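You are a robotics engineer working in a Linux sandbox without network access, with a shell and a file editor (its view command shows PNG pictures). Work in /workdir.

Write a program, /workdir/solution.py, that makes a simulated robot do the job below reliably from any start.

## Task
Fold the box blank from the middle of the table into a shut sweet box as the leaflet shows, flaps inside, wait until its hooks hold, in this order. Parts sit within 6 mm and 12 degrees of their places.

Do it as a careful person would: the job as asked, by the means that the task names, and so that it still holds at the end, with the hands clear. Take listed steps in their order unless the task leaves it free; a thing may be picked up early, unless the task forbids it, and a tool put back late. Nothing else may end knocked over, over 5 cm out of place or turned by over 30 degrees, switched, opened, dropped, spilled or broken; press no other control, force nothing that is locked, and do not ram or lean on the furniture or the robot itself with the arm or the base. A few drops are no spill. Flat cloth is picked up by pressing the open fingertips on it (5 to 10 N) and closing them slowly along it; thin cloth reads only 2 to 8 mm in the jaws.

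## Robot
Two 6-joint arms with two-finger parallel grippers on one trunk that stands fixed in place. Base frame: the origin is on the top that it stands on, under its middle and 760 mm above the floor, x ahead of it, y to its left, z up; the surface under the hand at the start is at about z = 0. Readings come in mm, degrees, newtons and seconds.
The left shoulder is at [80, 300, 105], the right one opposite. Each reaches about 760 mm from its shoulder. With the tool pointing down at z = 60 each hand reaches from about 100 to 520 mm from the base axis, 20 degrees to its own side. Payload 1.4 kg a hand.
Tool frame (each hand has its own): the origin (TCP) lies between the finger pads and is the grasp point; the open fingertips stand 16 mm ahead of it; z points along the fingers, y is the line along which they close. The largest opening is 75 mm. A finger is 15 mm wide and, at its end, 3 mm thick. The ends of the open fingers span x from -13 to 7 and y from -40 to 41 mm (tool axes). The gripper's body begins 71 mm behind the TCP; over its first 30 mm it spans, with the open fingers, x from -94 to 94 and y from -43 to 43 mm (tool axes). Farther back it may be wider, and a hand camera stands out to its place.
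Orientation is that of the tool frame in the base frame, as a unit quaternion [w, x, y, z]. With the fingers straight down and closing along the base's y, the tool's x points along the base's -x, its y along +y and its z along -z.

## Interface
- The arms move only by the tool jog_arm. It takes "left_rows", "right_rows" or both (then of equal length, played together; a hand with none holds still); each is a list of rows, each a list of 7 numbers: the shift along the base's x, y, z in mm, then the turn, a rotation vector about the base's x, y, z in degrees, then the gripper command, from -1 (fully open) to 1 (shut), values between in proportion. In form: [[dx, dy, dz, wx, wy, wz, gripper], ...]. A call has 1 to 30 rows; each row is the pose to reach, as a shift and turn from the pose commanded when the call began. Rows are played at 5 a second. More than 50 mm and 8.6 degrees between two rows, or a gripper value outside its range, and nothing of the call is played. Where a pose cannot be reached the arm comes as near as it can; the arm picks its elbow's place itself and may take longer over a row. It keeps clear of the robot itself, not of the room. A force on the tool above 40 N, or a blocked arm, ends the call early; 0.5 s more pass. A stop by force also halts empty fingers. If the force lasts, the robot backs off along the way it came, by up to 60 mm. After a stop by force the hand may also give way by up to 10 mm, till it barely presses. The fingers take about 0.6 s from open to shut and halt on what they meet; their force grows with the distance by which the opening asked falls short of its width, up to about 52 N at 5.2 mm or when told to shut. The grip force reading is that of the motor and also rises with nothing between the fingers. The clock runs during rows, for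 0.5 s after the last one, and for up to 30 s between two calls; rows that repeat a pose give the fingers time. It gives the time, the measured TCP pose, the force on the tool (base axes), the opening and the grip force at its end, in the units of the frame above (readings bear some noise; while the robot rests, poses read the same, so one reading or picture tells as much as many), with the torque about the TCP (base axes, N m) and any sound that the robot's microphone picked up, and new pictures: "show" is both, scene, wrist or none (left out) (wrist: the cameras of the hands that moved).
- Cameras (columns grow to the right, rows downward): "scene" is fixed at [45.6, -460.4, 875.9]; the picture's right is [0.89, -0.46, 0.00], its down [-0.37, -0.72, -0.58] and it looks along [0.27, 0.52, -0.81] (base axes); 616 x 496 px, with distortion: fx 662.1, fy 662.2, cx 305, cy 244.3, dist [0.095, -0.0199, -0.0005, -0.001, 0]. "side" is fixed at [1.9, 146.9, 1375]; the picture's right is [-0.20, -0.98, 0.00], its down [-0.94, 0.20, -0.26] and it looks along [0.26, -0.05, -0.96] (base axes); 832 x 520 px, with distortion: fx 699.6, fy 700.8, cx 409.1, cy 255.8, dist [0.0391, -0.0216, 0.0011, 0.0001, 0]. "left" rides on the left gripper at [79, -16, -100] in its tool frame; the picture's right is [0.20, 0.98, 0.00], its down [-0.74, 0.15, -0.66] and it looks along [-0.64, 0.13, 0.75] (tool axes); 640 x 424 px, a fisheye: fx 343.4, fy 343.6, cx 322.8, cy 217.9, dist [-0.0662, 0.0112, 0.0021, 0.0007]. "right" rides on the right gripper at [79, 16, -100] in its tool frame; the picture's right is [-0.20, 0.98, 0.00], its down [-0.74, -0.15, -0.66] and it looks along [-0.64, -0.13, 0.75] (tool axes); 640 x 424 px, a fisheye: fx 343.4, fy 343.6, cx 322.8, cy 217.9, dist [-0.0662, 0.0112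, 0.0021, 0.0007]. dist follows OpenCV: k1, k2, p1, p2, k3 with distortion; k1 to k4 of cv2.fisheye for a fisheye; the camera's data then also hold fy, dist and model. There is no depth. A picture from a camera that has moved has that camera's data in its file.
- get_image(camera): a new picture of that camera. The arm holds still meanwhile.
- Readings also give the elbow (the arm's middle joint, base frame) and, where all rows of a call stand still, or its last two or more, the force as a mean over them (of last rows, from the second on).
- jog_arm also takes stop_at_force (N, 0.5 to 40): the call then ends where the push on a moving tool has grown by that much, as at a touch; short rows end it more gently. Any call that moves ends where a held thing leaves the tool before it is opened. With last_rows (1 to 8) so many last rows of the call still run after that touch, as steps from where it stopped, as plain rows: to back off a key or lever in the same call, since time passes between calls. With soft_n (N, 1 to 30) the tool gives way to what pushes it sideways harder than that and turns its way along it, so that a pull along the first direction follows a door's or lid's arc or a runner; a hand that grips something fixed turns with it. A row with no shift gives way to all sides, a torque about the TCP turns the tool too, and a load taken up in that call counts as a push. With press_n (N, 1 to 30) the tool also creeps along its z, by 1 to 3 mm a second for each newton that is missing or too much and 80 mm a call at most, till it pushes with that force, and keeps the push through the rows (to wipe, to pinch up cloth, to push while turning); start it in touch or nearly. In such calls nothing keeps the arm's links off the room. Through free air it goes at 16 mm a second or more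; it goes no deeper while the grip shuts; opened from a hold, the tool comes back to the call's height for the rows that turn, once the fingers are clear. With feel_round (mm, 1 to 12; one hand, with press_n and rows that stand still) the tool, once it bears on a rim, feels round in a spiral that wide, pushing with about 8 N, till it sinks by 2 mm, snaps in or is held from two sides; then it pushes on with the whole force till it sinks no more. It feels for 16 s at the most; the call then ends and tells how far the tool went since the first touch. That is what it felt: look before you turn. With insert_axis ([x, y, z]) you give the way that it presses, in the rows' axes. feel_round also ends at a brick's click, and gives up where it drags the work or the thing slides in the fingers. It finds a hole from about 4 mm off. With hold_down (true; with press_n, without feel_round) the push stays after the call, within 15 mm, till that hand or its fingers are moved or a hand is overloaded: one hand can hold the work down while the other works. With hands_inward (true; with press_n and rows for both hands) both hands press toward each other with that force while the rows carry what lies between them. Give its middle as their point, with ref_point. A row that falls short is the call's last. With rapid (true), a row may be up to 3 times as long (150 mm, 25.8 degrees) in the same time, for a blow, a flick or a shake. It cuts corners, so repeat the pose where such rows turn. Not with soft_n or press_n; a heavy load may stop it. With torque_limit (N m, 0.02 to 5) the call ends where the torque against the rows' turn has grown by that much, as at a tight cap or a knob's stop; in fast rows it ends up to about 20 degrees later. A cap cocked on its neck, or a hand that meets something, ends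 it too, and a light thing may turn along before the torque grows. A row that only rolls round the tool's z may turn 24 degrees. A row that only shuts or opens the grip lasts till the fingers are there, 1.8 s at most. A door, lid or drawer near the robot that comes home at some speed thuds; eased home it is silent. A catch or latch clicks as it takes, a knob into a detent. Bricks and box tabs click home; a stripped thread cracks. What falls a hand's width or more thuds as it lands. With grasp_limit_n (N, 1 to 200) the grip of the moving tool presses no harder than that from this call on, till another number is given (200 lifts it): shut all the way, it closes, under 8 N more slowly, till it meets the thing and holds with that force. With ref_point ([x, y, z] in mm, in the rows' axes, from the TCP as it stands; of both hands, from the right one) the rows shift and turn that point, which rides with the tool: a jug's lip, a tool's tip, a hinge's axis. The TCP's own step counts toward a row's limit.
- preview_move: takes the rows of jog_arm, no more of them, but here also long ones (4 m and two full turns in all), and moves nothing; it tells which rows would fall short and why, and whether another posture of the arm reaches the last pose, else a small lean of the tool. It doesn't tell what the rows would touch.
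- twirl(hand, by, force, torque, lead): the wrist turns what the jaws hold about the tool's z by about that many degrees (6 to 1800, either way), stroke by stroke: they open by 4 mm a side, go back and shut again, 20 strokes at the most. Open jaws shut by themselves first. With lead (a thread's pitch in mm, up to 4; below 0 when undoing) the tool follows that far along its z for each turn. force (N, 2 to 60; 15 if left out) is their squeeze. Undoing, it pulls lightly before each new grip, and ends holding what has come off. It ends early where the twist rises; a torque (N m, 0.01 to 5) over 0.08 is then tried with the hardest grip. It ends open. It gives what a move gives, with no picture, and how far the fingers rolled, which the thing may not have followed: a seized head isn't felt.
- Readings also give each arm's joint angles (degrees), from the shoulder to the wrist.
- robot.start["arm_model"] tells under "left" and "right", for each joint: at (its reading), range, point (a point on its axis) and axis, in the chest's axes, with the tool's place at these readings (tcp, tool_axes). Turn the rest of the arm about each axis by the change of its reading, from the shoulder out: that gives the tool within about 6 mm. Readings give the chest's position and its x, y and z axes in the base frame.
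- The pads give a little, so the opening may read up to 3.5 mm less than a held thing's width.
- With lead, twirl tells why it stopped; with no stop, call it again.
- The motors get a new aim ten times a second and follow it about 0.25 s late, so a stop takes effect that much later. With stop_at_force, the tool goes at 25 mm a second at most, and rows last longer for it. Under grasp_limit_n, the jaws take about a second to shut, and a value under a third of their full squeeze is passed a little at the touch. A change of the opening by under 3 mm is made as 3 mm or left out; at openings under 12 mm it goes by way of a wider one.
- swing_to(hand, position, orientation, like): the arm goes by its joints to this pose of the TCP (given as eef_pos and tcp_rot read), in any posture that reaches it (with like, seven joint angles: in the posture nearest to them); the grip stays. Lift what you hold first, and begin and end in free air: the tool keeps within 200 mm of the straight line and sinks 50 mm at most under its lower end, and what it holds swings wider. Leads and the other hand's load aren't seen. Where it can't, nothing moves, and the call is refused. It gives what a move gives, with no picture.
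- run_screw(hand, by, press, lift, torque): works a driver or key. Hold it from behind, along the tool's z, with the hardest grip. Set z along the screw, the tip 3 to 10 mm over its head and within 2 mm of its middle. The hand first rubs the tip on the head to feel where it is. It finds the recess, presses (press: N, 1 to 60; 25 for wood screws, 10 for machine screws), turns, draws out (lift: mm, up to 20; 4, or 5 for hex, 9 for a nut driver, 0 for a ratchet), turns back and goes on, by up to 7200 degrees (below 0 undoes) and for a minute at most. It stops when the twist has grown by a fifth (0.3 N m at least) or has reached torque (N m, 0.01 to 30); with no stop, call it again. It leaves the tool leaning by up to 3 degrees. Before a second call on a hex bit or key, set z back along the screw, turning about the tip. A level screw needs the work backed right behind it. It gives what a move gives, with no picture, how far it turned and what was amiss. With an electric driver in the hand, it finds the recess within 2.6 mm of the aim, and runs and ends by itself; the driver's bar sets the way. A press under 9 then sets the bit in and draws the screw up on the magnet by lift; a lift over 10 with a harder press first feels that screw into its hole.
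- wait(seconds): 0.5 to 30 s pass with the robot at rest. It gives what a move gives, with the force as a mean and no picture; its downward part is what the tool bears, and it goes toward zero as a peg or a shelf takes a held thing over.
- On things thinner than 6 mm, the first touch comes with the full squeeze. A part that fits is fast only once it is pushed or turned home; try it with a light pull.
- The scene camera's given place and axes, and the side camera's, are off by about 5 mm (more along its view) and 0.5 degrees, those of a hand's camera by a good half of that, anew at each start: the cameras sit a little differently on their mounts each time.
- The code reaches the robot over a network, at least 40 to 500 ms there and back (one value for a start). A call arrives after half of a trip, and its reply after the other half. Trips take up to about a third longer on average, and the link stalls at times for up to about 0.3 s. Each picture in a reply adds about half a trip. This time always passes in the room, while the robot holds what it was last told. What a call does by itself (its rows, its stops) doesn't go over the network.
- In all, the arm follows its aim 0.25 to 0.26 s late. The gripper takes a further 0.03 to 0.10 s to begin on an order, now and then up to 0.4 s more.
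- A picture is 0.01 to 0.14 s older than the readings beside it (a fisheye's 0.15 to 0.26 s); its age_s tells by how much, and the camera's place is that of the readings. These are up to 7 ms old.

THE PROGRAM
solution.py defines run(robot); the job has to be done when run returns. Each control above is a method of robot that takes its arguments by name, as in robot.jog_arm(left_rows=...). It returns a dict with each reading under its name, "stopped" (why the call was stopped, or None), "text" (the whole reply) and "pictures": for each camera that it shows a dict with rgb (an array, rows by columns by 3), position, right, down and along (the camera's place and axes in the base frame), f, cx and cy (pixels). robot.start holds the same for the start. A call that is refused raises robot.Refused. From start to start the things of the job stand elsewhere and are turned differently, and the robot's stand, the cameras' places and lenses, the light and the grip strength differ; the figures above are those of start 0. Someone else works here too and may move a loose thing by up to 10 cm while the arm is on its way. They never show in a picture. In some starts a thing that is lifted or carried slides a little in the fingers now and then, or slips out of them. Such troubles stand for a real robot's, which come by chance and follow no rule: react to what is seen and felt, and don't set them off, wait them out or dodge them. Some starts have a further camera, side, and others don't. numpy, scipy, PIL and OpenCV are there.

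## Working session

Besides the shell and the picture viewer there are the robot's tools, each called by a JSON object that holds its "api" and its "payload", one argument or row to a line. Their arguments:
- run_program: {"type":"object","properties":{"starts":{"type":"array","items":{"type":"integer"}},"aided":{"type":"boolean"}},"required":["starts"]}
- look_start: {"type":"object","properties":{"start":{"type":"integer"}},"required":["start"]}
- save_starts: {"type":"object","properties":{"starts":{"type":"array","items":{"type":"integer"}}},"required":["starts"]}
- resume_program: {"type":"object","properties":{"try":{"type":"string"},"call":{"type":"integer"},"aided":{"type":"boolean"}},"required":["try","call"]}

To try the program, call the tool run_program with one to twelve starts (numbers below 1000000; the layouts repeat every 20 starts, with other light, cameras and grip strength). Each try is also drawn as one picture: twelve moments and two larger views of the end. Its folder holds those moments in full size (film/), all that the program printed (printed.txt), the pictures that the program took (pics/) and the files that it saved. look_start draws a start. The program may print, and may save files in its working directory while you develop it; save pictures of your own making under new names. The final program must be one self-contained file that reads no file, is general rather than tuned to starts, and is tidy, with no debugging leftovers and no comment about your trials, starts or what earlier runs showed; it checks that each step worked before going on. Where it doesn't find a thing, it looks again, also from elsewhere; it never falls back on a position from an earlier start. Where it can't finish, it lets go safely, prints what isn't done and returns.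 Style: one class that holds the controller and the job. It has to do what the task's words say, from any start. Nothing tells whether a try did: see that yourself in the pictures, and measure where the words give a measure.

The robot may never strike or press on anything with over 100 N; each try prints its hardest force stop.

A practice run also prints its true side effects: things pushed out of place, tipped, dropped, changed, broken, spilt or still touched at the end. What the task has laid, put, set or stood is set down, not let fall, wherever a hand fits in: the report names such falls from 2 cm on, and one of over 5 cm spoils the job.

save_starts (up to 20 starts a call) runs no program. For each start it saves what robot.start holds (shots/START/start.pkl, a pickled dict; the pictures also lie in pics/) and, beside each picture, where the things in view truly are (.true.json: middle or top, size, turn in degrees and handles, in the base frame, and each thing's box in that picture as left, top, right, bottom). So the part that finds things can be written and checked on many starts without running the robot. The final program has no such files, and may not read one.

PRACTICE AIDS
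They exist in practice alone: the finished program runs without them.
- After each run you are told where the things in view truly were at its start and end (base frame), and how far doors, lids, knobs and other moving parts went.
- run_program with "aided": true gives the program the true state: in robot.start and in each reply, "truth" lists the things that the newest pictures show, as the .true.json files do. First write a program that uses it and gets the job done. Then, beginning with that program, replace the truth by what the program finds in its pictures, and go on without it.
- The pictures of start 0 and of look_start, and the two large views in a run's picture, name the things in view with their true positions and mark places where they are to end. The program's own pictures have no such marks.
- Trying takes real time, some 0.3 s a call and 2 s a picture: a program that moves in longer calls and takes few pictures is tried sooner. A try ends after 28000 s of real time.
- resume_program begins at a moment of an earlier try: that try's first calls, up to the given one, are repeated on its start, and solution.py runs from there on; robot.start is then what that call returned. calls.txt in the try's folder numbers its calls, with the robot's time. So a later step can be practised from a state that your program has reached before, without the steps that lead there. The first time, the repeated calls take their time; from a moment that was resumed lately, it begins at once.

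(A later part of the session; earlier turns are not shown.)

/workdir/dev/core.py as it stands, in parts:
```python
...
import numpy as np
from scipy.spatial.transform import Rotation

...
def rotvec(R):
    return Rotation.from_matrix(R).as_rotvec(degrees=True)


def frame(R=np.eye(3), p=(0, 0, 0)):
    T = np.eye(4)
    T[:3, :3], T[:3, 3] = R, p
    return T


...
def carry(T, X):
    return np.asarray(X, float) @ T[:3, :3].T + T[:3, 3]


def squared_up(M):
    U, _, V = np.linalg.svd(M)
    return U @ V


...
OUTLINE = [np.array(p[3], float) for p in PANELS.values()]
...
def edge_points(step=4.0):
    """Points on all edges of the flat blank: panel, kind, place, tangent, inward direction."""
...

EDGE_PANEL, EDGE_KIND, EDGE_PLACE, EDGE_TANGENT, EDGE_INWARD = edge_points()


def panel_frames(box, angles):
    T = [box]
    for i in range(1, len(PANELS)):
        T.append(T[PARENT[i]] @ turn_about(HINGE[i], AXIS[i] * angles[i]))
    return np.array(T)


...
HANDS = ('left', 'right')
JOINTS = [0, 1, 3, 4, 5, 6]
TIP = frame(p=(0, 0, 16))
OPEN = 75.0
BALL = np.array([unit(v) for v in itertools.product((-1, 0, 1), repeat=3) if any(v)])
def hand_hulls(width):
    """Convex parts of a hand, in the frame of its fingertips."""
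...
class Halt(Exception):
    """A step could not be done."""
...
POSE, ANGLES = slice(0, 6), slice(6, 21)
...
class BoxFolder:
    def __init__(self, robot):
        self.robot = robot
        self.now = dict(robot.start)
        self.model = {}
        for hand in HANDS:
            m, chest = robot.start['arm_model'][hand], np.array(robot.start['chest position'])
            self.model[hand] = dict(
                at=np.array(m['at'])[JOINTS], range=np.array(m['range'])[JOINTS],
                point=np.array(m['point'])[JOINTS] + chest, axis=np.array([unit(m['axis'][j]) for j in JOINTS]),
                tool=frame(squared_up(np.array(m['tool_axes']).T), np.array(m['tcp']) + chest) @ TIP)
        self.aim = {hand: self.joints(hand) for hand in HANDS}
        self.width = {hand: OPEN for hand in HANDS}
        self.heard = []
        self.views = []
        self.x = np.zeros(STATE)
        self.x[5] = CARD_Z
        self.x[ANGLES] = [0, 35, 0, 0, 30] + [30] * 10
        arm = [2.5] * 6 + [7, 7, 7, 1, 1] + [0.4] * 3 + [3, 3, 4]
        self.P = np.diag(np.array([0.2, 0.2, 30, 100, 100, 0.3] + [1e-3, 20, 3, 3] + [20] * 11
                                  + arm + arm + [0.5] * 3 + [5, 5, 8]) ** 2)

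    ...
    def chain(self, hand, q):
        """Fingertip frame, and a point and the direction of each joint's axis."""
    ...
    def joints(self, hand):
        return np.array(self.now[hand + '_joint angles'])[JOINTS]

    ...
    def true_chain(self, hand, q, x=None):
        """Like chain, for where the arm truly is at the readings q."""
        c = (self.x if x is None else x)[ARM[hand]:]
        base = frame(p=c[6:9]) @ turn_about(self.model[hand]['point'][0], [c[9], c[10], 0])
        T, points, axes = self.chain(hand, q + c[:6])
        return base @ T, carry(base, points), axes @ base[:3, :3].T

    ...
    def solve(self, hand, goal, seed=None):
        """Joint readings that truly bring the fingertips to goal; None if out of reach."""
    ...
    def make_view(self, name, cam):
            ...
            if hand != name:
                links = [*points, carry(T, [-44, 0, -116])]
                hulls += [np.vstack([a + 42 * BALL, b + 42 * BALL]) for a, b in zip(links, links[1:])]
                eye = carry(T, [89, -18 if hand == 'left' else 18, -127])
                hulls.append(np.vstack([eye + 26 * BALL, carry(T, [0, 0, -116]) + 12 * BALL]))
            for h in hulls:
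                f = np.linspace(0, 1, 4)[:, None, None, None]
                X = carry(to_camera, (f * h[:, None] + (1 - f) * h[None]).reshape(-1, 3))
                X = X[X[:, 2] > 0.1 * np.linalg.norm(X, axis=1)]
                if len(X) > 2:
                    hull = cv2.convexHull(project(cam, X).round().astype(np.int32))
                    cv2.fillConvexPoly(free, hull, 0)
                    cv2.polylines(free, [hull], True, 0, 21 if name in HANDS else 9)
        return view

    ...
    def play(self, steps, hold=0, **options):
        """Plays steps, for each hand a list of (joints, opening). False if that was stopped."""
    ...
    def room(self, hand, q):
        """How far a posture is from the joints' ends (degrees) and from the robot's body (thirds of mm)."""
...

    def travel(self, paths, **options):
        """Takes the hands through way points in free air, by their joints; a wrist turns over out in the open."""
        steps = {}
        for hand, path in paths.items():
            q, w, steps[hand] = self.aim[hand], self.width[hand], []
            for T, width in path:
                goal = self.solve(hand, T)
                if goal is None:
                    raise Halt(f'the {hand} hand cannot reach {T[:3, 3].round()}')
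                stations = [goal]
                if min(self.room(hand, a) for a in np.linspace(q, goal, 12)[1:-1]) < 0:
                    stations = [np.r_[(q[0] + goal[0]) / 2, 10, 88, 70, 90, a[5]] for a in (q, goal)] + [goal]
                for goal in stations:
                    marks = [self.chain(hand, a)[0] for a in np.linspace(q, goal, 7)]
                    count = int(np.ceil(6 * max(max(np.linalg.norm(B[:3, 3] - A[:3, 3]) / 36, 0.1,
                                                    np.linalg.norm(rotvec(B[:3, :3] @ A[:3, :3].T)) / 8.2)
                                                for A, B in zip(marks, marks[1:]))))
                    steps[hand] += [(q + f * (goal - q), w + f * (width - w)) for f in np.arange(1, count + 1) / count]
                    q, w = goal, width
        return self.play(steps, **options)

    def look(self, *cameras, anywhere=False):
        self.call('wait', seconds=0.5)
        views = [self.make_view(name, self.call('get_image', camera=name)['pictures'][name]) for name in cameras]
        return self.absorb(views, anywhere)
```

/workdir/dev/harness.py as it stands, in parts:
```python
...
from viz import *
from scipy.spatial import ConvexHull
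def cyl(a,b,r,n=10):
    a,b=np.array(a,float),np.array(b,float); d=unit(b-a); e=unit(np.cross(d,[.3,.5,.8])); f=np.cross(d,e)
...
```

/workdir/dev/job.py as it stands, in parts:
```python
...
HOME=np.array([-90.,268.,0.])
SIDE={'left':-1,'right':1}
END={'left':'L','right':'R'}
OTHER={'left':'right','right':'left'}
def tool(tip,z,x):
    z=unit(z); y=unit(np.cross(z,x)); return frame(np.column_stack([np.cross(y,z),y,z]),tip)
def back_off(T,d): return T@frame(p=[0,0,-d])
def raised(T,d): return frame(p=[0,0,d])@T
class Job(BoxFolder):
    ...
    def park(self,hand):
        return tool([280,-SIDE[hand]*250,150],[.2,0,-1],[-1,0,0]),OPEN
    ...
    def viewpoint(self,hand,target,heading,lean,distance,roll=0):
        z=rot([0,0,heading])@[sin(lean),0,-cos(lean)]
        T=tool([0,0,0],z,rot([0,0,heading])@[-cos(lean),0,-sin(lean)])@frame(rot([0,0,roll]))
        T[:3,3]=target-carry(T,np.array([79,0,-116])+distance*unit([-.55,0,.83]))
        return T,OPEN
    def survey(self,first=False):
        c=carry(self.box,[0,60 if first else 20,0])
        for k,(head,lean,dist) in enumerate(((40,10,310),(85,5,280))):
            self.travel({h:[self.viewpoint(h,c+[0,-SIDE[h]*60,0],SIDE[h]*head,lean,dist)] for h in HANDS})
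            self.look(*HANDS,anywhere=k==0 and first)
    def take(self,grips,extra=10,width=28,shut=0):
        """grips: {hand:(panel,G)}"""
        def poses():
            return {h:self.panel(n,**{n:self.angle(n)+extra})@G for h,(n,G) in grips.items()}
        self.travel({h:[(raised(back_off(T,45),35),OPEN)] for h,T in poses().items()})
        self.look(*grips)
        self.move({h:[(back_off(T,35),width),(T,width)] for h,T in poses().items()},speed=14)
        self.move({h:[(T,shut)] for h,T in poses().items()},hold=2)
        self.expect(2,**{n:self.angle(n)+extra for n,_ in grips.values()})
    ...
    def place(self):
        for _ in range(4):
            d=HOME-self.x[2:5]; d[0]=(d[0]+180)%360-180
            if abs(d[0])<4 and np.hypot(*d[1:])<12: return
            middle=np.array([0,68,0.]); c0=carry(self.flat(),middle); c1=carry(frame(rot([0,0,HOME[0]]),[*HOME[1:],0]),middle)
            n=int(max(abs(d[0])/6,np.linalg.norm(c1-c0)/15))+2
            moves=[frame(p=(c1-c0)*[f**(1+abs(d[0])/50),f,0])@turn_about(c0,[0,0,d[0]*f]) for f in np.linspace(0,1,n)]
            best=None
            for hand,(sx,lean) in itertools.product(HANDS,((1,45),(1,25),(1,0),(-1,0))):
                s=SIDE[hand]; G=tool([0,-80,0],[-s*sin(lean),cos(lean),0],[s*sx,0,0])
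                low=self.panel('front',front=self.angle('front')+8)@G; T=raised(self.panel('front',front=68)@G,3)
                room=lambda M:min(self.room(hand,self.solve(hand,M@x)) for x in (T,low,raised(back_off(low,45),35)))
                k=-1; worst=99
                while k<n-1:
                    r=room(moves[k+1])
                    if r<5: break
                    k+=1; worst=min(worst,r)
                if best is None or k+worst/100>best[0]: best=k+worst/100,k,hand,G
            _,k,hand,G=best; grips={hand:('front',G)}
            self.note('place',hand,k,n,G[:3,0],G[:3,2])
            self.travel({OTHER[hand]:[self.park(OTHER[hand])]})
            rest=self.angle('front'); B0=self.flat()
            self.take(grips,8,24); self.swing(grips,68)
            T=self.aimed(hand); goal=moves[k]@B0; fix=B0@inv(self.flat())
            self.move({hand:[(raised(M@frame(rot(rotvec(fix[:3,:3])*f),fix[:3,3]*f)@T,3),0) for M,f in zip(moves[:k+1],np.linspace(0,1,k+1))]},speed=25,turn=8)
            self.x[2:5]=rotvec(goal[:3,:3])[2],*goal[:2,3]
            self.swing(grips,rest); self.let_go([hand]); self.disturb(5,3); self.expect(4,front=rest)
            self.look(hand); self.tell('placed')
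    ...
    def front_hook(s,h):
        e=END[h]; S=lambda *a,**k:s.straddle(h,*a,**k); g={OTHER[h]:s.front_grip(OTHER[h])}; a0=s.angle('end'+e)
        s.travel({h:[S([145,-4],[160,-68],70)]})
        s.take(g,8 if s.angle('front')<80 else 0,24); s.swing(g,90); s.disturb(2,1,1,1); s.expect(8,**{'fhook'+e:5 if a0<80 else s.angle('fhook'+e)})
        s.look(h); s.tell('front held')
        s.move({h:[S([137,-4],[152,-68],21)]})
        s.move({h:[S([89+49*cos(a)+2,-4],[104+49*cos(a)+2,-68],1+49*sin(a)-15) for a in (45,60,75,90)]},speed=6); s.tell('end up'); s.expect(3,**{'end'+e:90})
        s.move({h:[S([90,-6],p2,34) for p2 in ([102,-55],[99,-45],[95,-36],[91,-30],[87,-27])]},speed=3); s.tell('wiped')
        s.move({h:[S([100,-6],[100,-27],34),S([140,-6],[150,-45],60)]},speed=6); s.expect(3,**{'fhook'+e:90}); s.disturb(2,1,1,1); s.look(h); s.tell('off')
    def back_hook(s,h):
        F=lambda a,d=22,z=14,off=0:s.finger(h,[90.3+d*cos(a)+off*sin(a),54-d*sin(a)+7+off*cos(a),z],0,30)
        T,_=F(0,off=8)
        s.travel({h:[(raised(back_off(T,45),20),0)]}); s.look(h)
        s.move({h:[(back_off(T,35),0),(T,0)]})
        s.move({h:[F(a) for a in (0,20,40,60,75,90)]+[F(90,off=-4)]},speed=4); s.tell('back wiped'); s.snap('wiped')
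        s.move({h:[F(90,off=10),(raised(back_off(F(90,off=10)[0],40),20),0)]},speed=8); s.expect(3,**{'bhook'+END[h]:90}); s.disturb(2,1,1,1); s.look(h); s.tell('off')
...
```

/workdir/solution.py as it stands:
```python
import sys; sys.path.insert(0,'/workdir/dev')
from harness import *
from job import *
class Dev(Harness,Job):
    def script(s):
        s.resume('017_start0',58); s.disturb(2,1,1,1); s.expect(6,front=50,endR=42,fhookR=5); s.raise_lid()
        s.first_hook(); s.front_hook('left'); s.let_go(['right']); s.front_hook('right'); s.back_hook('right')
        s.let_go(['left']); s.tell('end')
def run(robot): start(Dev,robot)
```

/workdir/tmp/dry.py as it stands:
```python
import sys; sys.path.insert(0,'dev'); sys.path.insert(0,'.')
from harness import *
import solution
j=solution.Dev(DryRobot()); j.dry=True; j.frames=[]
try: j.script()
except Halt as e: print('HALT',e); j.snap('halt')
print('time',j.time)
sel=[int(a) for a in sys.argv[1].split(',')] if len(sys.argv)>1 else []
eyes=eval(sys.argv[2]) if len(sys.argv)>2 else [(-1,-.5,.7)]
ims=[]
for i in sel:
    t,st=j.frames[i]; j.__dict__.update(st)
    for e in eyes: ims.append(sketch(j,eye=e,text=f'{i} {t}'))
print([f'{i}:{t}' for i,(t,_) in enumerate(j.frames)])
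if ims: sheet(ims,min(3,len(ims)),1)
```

```bash
cd /workdir; python - <<'E'
s=open('dev/core.py').read()
s=s.replace("from scipy.spatial.transform import Rotation","from scipy.spatial import ConvexHull\nfrom scipy.spatial.transform import Rotation")
a=s.index("    def travel(self"); b=s.index("    def look(self")
s=s[:a]+'''    def body(self, hand, q, width):
        """Convex parts of a hand (the first nine) and of its camera and arm, as points in the base frame."""
        T, points, _ = self.true_chain(hand, q)
        eye, wrist = carry(T, [[89, 18 * SIDE[hand], -127], [-44, 0, -135]])
        links = [*points, wrist]
        return ([carry(T, h) for h in hand_hulls(width)]
                + [np.vstack([eye + 22 * BALL, carry(T, [0, 0, -130]) + 10 * BALL])]
                + [np.vstack([a + 40 * BALL, b + 40 * BALL]) for a, b in zip(links, links[1:])])

    def clearance(self, hand, q, width, things):
        """About how far an arm stays from the points of things, from the table and from what stands beyond."""
        parts = self.body(hand, q, width)
        points = np.vstack(parts[:10] + parts[12:])
        gaps = [points[:, 2].min(), (np.maximum(FAR - points[:, 0], points[:, 2] - 260)).min() + 12]
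        for part in parts:
            near = things[((things > part.min(0) - 20) & (things < part.max(0) + 20)).all(1)]
            if len(near):
                faces = ConvexHull(part).equations
                gaps.append((near @ faces[:, :3].T + faces[:, 3]).max(1).min())
        return min(*gaps, 12, 12 + 4 * self.room(hand, q))

    def route(self, hand, goal, width, things):
        """Joint stations up to goal: straight if that is clear, else by way of the open side of the table."""
        start = self.aim[hand]
        routes = [[goal]] + [[np.r_[heading, 10, elbow, 70, 90, a[5]] for a in (start, goal)] + [goal]
                             for elbow in (88, 65) for heading in np.array([0.5, 0.25, 0]) * (start[0] + goal[0])]
        enough = min(self.clearance(hand, q, width, things) for q in (start, goal)) - 3
        gaps = []
        for stations in routes:
            gaps.append(min(self.clearance(hand, q, width, things) for a, b in zip([start] + stations, stations)
                            for q in np.linspace(a, b, 2 + int(abs(b - a).max() / 7))))
            if gaps[-1] >= enough:
                break
        return routes[np.argmax(gaps)]

    def travel(self, goals, **options):
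        """Takes the hands through free air to their goals (frame, opening), by their joints."""
        steps = {}
        for hand, (T, width) in goals.items():
            goal = self.solve(hand, T)
            if goal is None:
                raise Halt(f'the {hand} hand cannot reach {T[:3, 3].round()}')
            things = [carry(F, grid) for F, grid in zip(panel_frames(self.box, self.x[ANGLES]), GRID)]
            if len(goals) == 1:
                things += map(filled, self.body(OTHER[hand], self.aim[OTHER[hand]], self.width[OTHER[hand]]))
            stations, way = self.route(hand, goal, max(width, self.width[hand]), np.vstack(things)), []
            for start, end in zip([self.aim[hand]] + stations, stations):
                marks = [self.chain(hand, q)[0] for q in np.linspace(start, end, 7)]
                count = 6 * max(max(np.linalg.norm(B[:3, 3] - A[:3, 3]) / 36,
                                    np.linalg.norm(rotvec(B[:3, :3] @ A[:3, :3].T)) / 8.2)
                                for A, B in zip(marks, marks[1:]))
                way += list(np.linspace(start, end, 2 + int(count))[1:])
            steps[hand] = list(zip(way, np.linspace(self.width[hand], width, len(way) + 1)[1:]))
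        return self.play(steps, **options)

'''+s[b:]
a=s.index("        for hand in HANDS:\n            T, points, _ = self.true_chain(hand, self.joints(hand))"); b=s.index("                X = X[X[:, 2] > 0.1")
s=s[:a]+'''        for hand in HANDS:
            for part in self.body(hand, self.joints(hand), self.now[hand + '_width'])[:9 if hand == name else None]:
                X = carry(to_camera, filled(part))
'''+s[b:]
s=s.replace("def squared_up(M):",'''def filled(points):
    """The points of a convex body and points on the lines between them."""
    points, f = points[::1 + len(points) // 30], np.linspace(0, 0.5, 3)[:, None, None, None]
    return (f * points[:, None] + (1 - f) * points[None]).reshape(-1, 3)


def squared_up(M):''')
s=s.replace("def panel_frames(box, angles):",'''GRID = [np.vstack([EDGE_PLACE[EDGE_PANEL == i][::2] * f + np.r_[P.mean(0), 0] * (1 - f) for f in (1, 0.7, 0.4)])
        for i, P in enumerate(OUTLINE)]


def panel_frames(box, angles):''').replace("edge_points()\n\n\nGRID","edge_points()\nGRID")
s=s.replace("JOINTS = [","SIDE = {'left': -1, 'right': 1}\nEND = {'left': 'L', 'right': 'R'}\nOTHER = {'left': 'right', 'right': 'left'}\nFAR = 520\nJOINTS = [")
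open('dev/core.py','w').write(s)
import re
s=open('dev/job.py').read()
s=s.replace("SIDE={'left':-1,'right':1}\nEND={'left':'L','right':'R'}\nOTHER={'left':'right','right':'left'}\n","")
s=s.replace("{h:[self.viewpoint(h,c+[0,-SIDE[h]*60,0],SIDE[h]*head,lean,dist)] for","{h:self.viewpoint(h,c+[0,-SIDE[h]*60,0],SIDE[h]*head,lean,dist) for")
s=s.replace("{h:[(raised(back_off(T,45),35),OPEN)] for","{h:(raised(back_off(T,45),35),OPEN) for").replace("{OTHER[hand]:[self.park(OTHER[hand])]}","{OTHER[hand]:self.park(OTHER[hand])}")
s=s.replace("s.travel({h:[S([145,-4],[160,-68],70)]})","s.travel({h:S([145,-4],[160,-68],70)})").replace("s.travel({h:[(raised(back_off(T,45),20),0)]})","s.travel({h:(raised(back_off(T,45),20),0)})")
open('dev/job.py','w').write(s)
E
grep -n 'travel' dev/job.py | cut -c1-150; time python tmp/dry.py | cut -c1-200 | sed 's/ [lr]\.\(f\|rack\)\/\(endL\|front\)=-\?[0-5]\b//g; s/ [lr]\.[a-z]*\/PILE=-\?[0-9]*//g' | grep 'take:41\|hook:129\|hook:139\|HALT\|time'
```

```text
32:            self.travel({h:self.viewpoint(h,c+[0,-SIDE[h]*60,0],SIDE[h]*head,lean,dist) for h in HANDS})
38:        self.travel({h:(raised(back_off(T,45),35),OPEN) for h,T in poses().items()})
78:            self.travel({OTHER[hand]:self.park(OTHER[hand])})
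126:        s.travel({h:S([145,-4],[160,-68],70)})
136:        s.travel({h:(raised(back_off(T,45),20),0)}); s.look(h)
  take:41 r rows 2 margin 46 r.f/sideR=-0 r.w5/FAR=4 r.f/table=6
  take:41 r rows 1 margin 12 r.rack/front=7
  front_hook:129 l rows 5 margin 21 l.cam/table=8
  take:41 l rows 1 margin 31
  front_hook:129 r rows 5 margin 19 r.cam/table=8 r.f/endR=11
  back_hook:139 r rows 9 margin 26 r.f/bhookR=-3 r.f/endR=3 r.f/back=9
time 104.79999999999994
real	0m8.369s
user	0m8.457s
sys	0m0.065s
```

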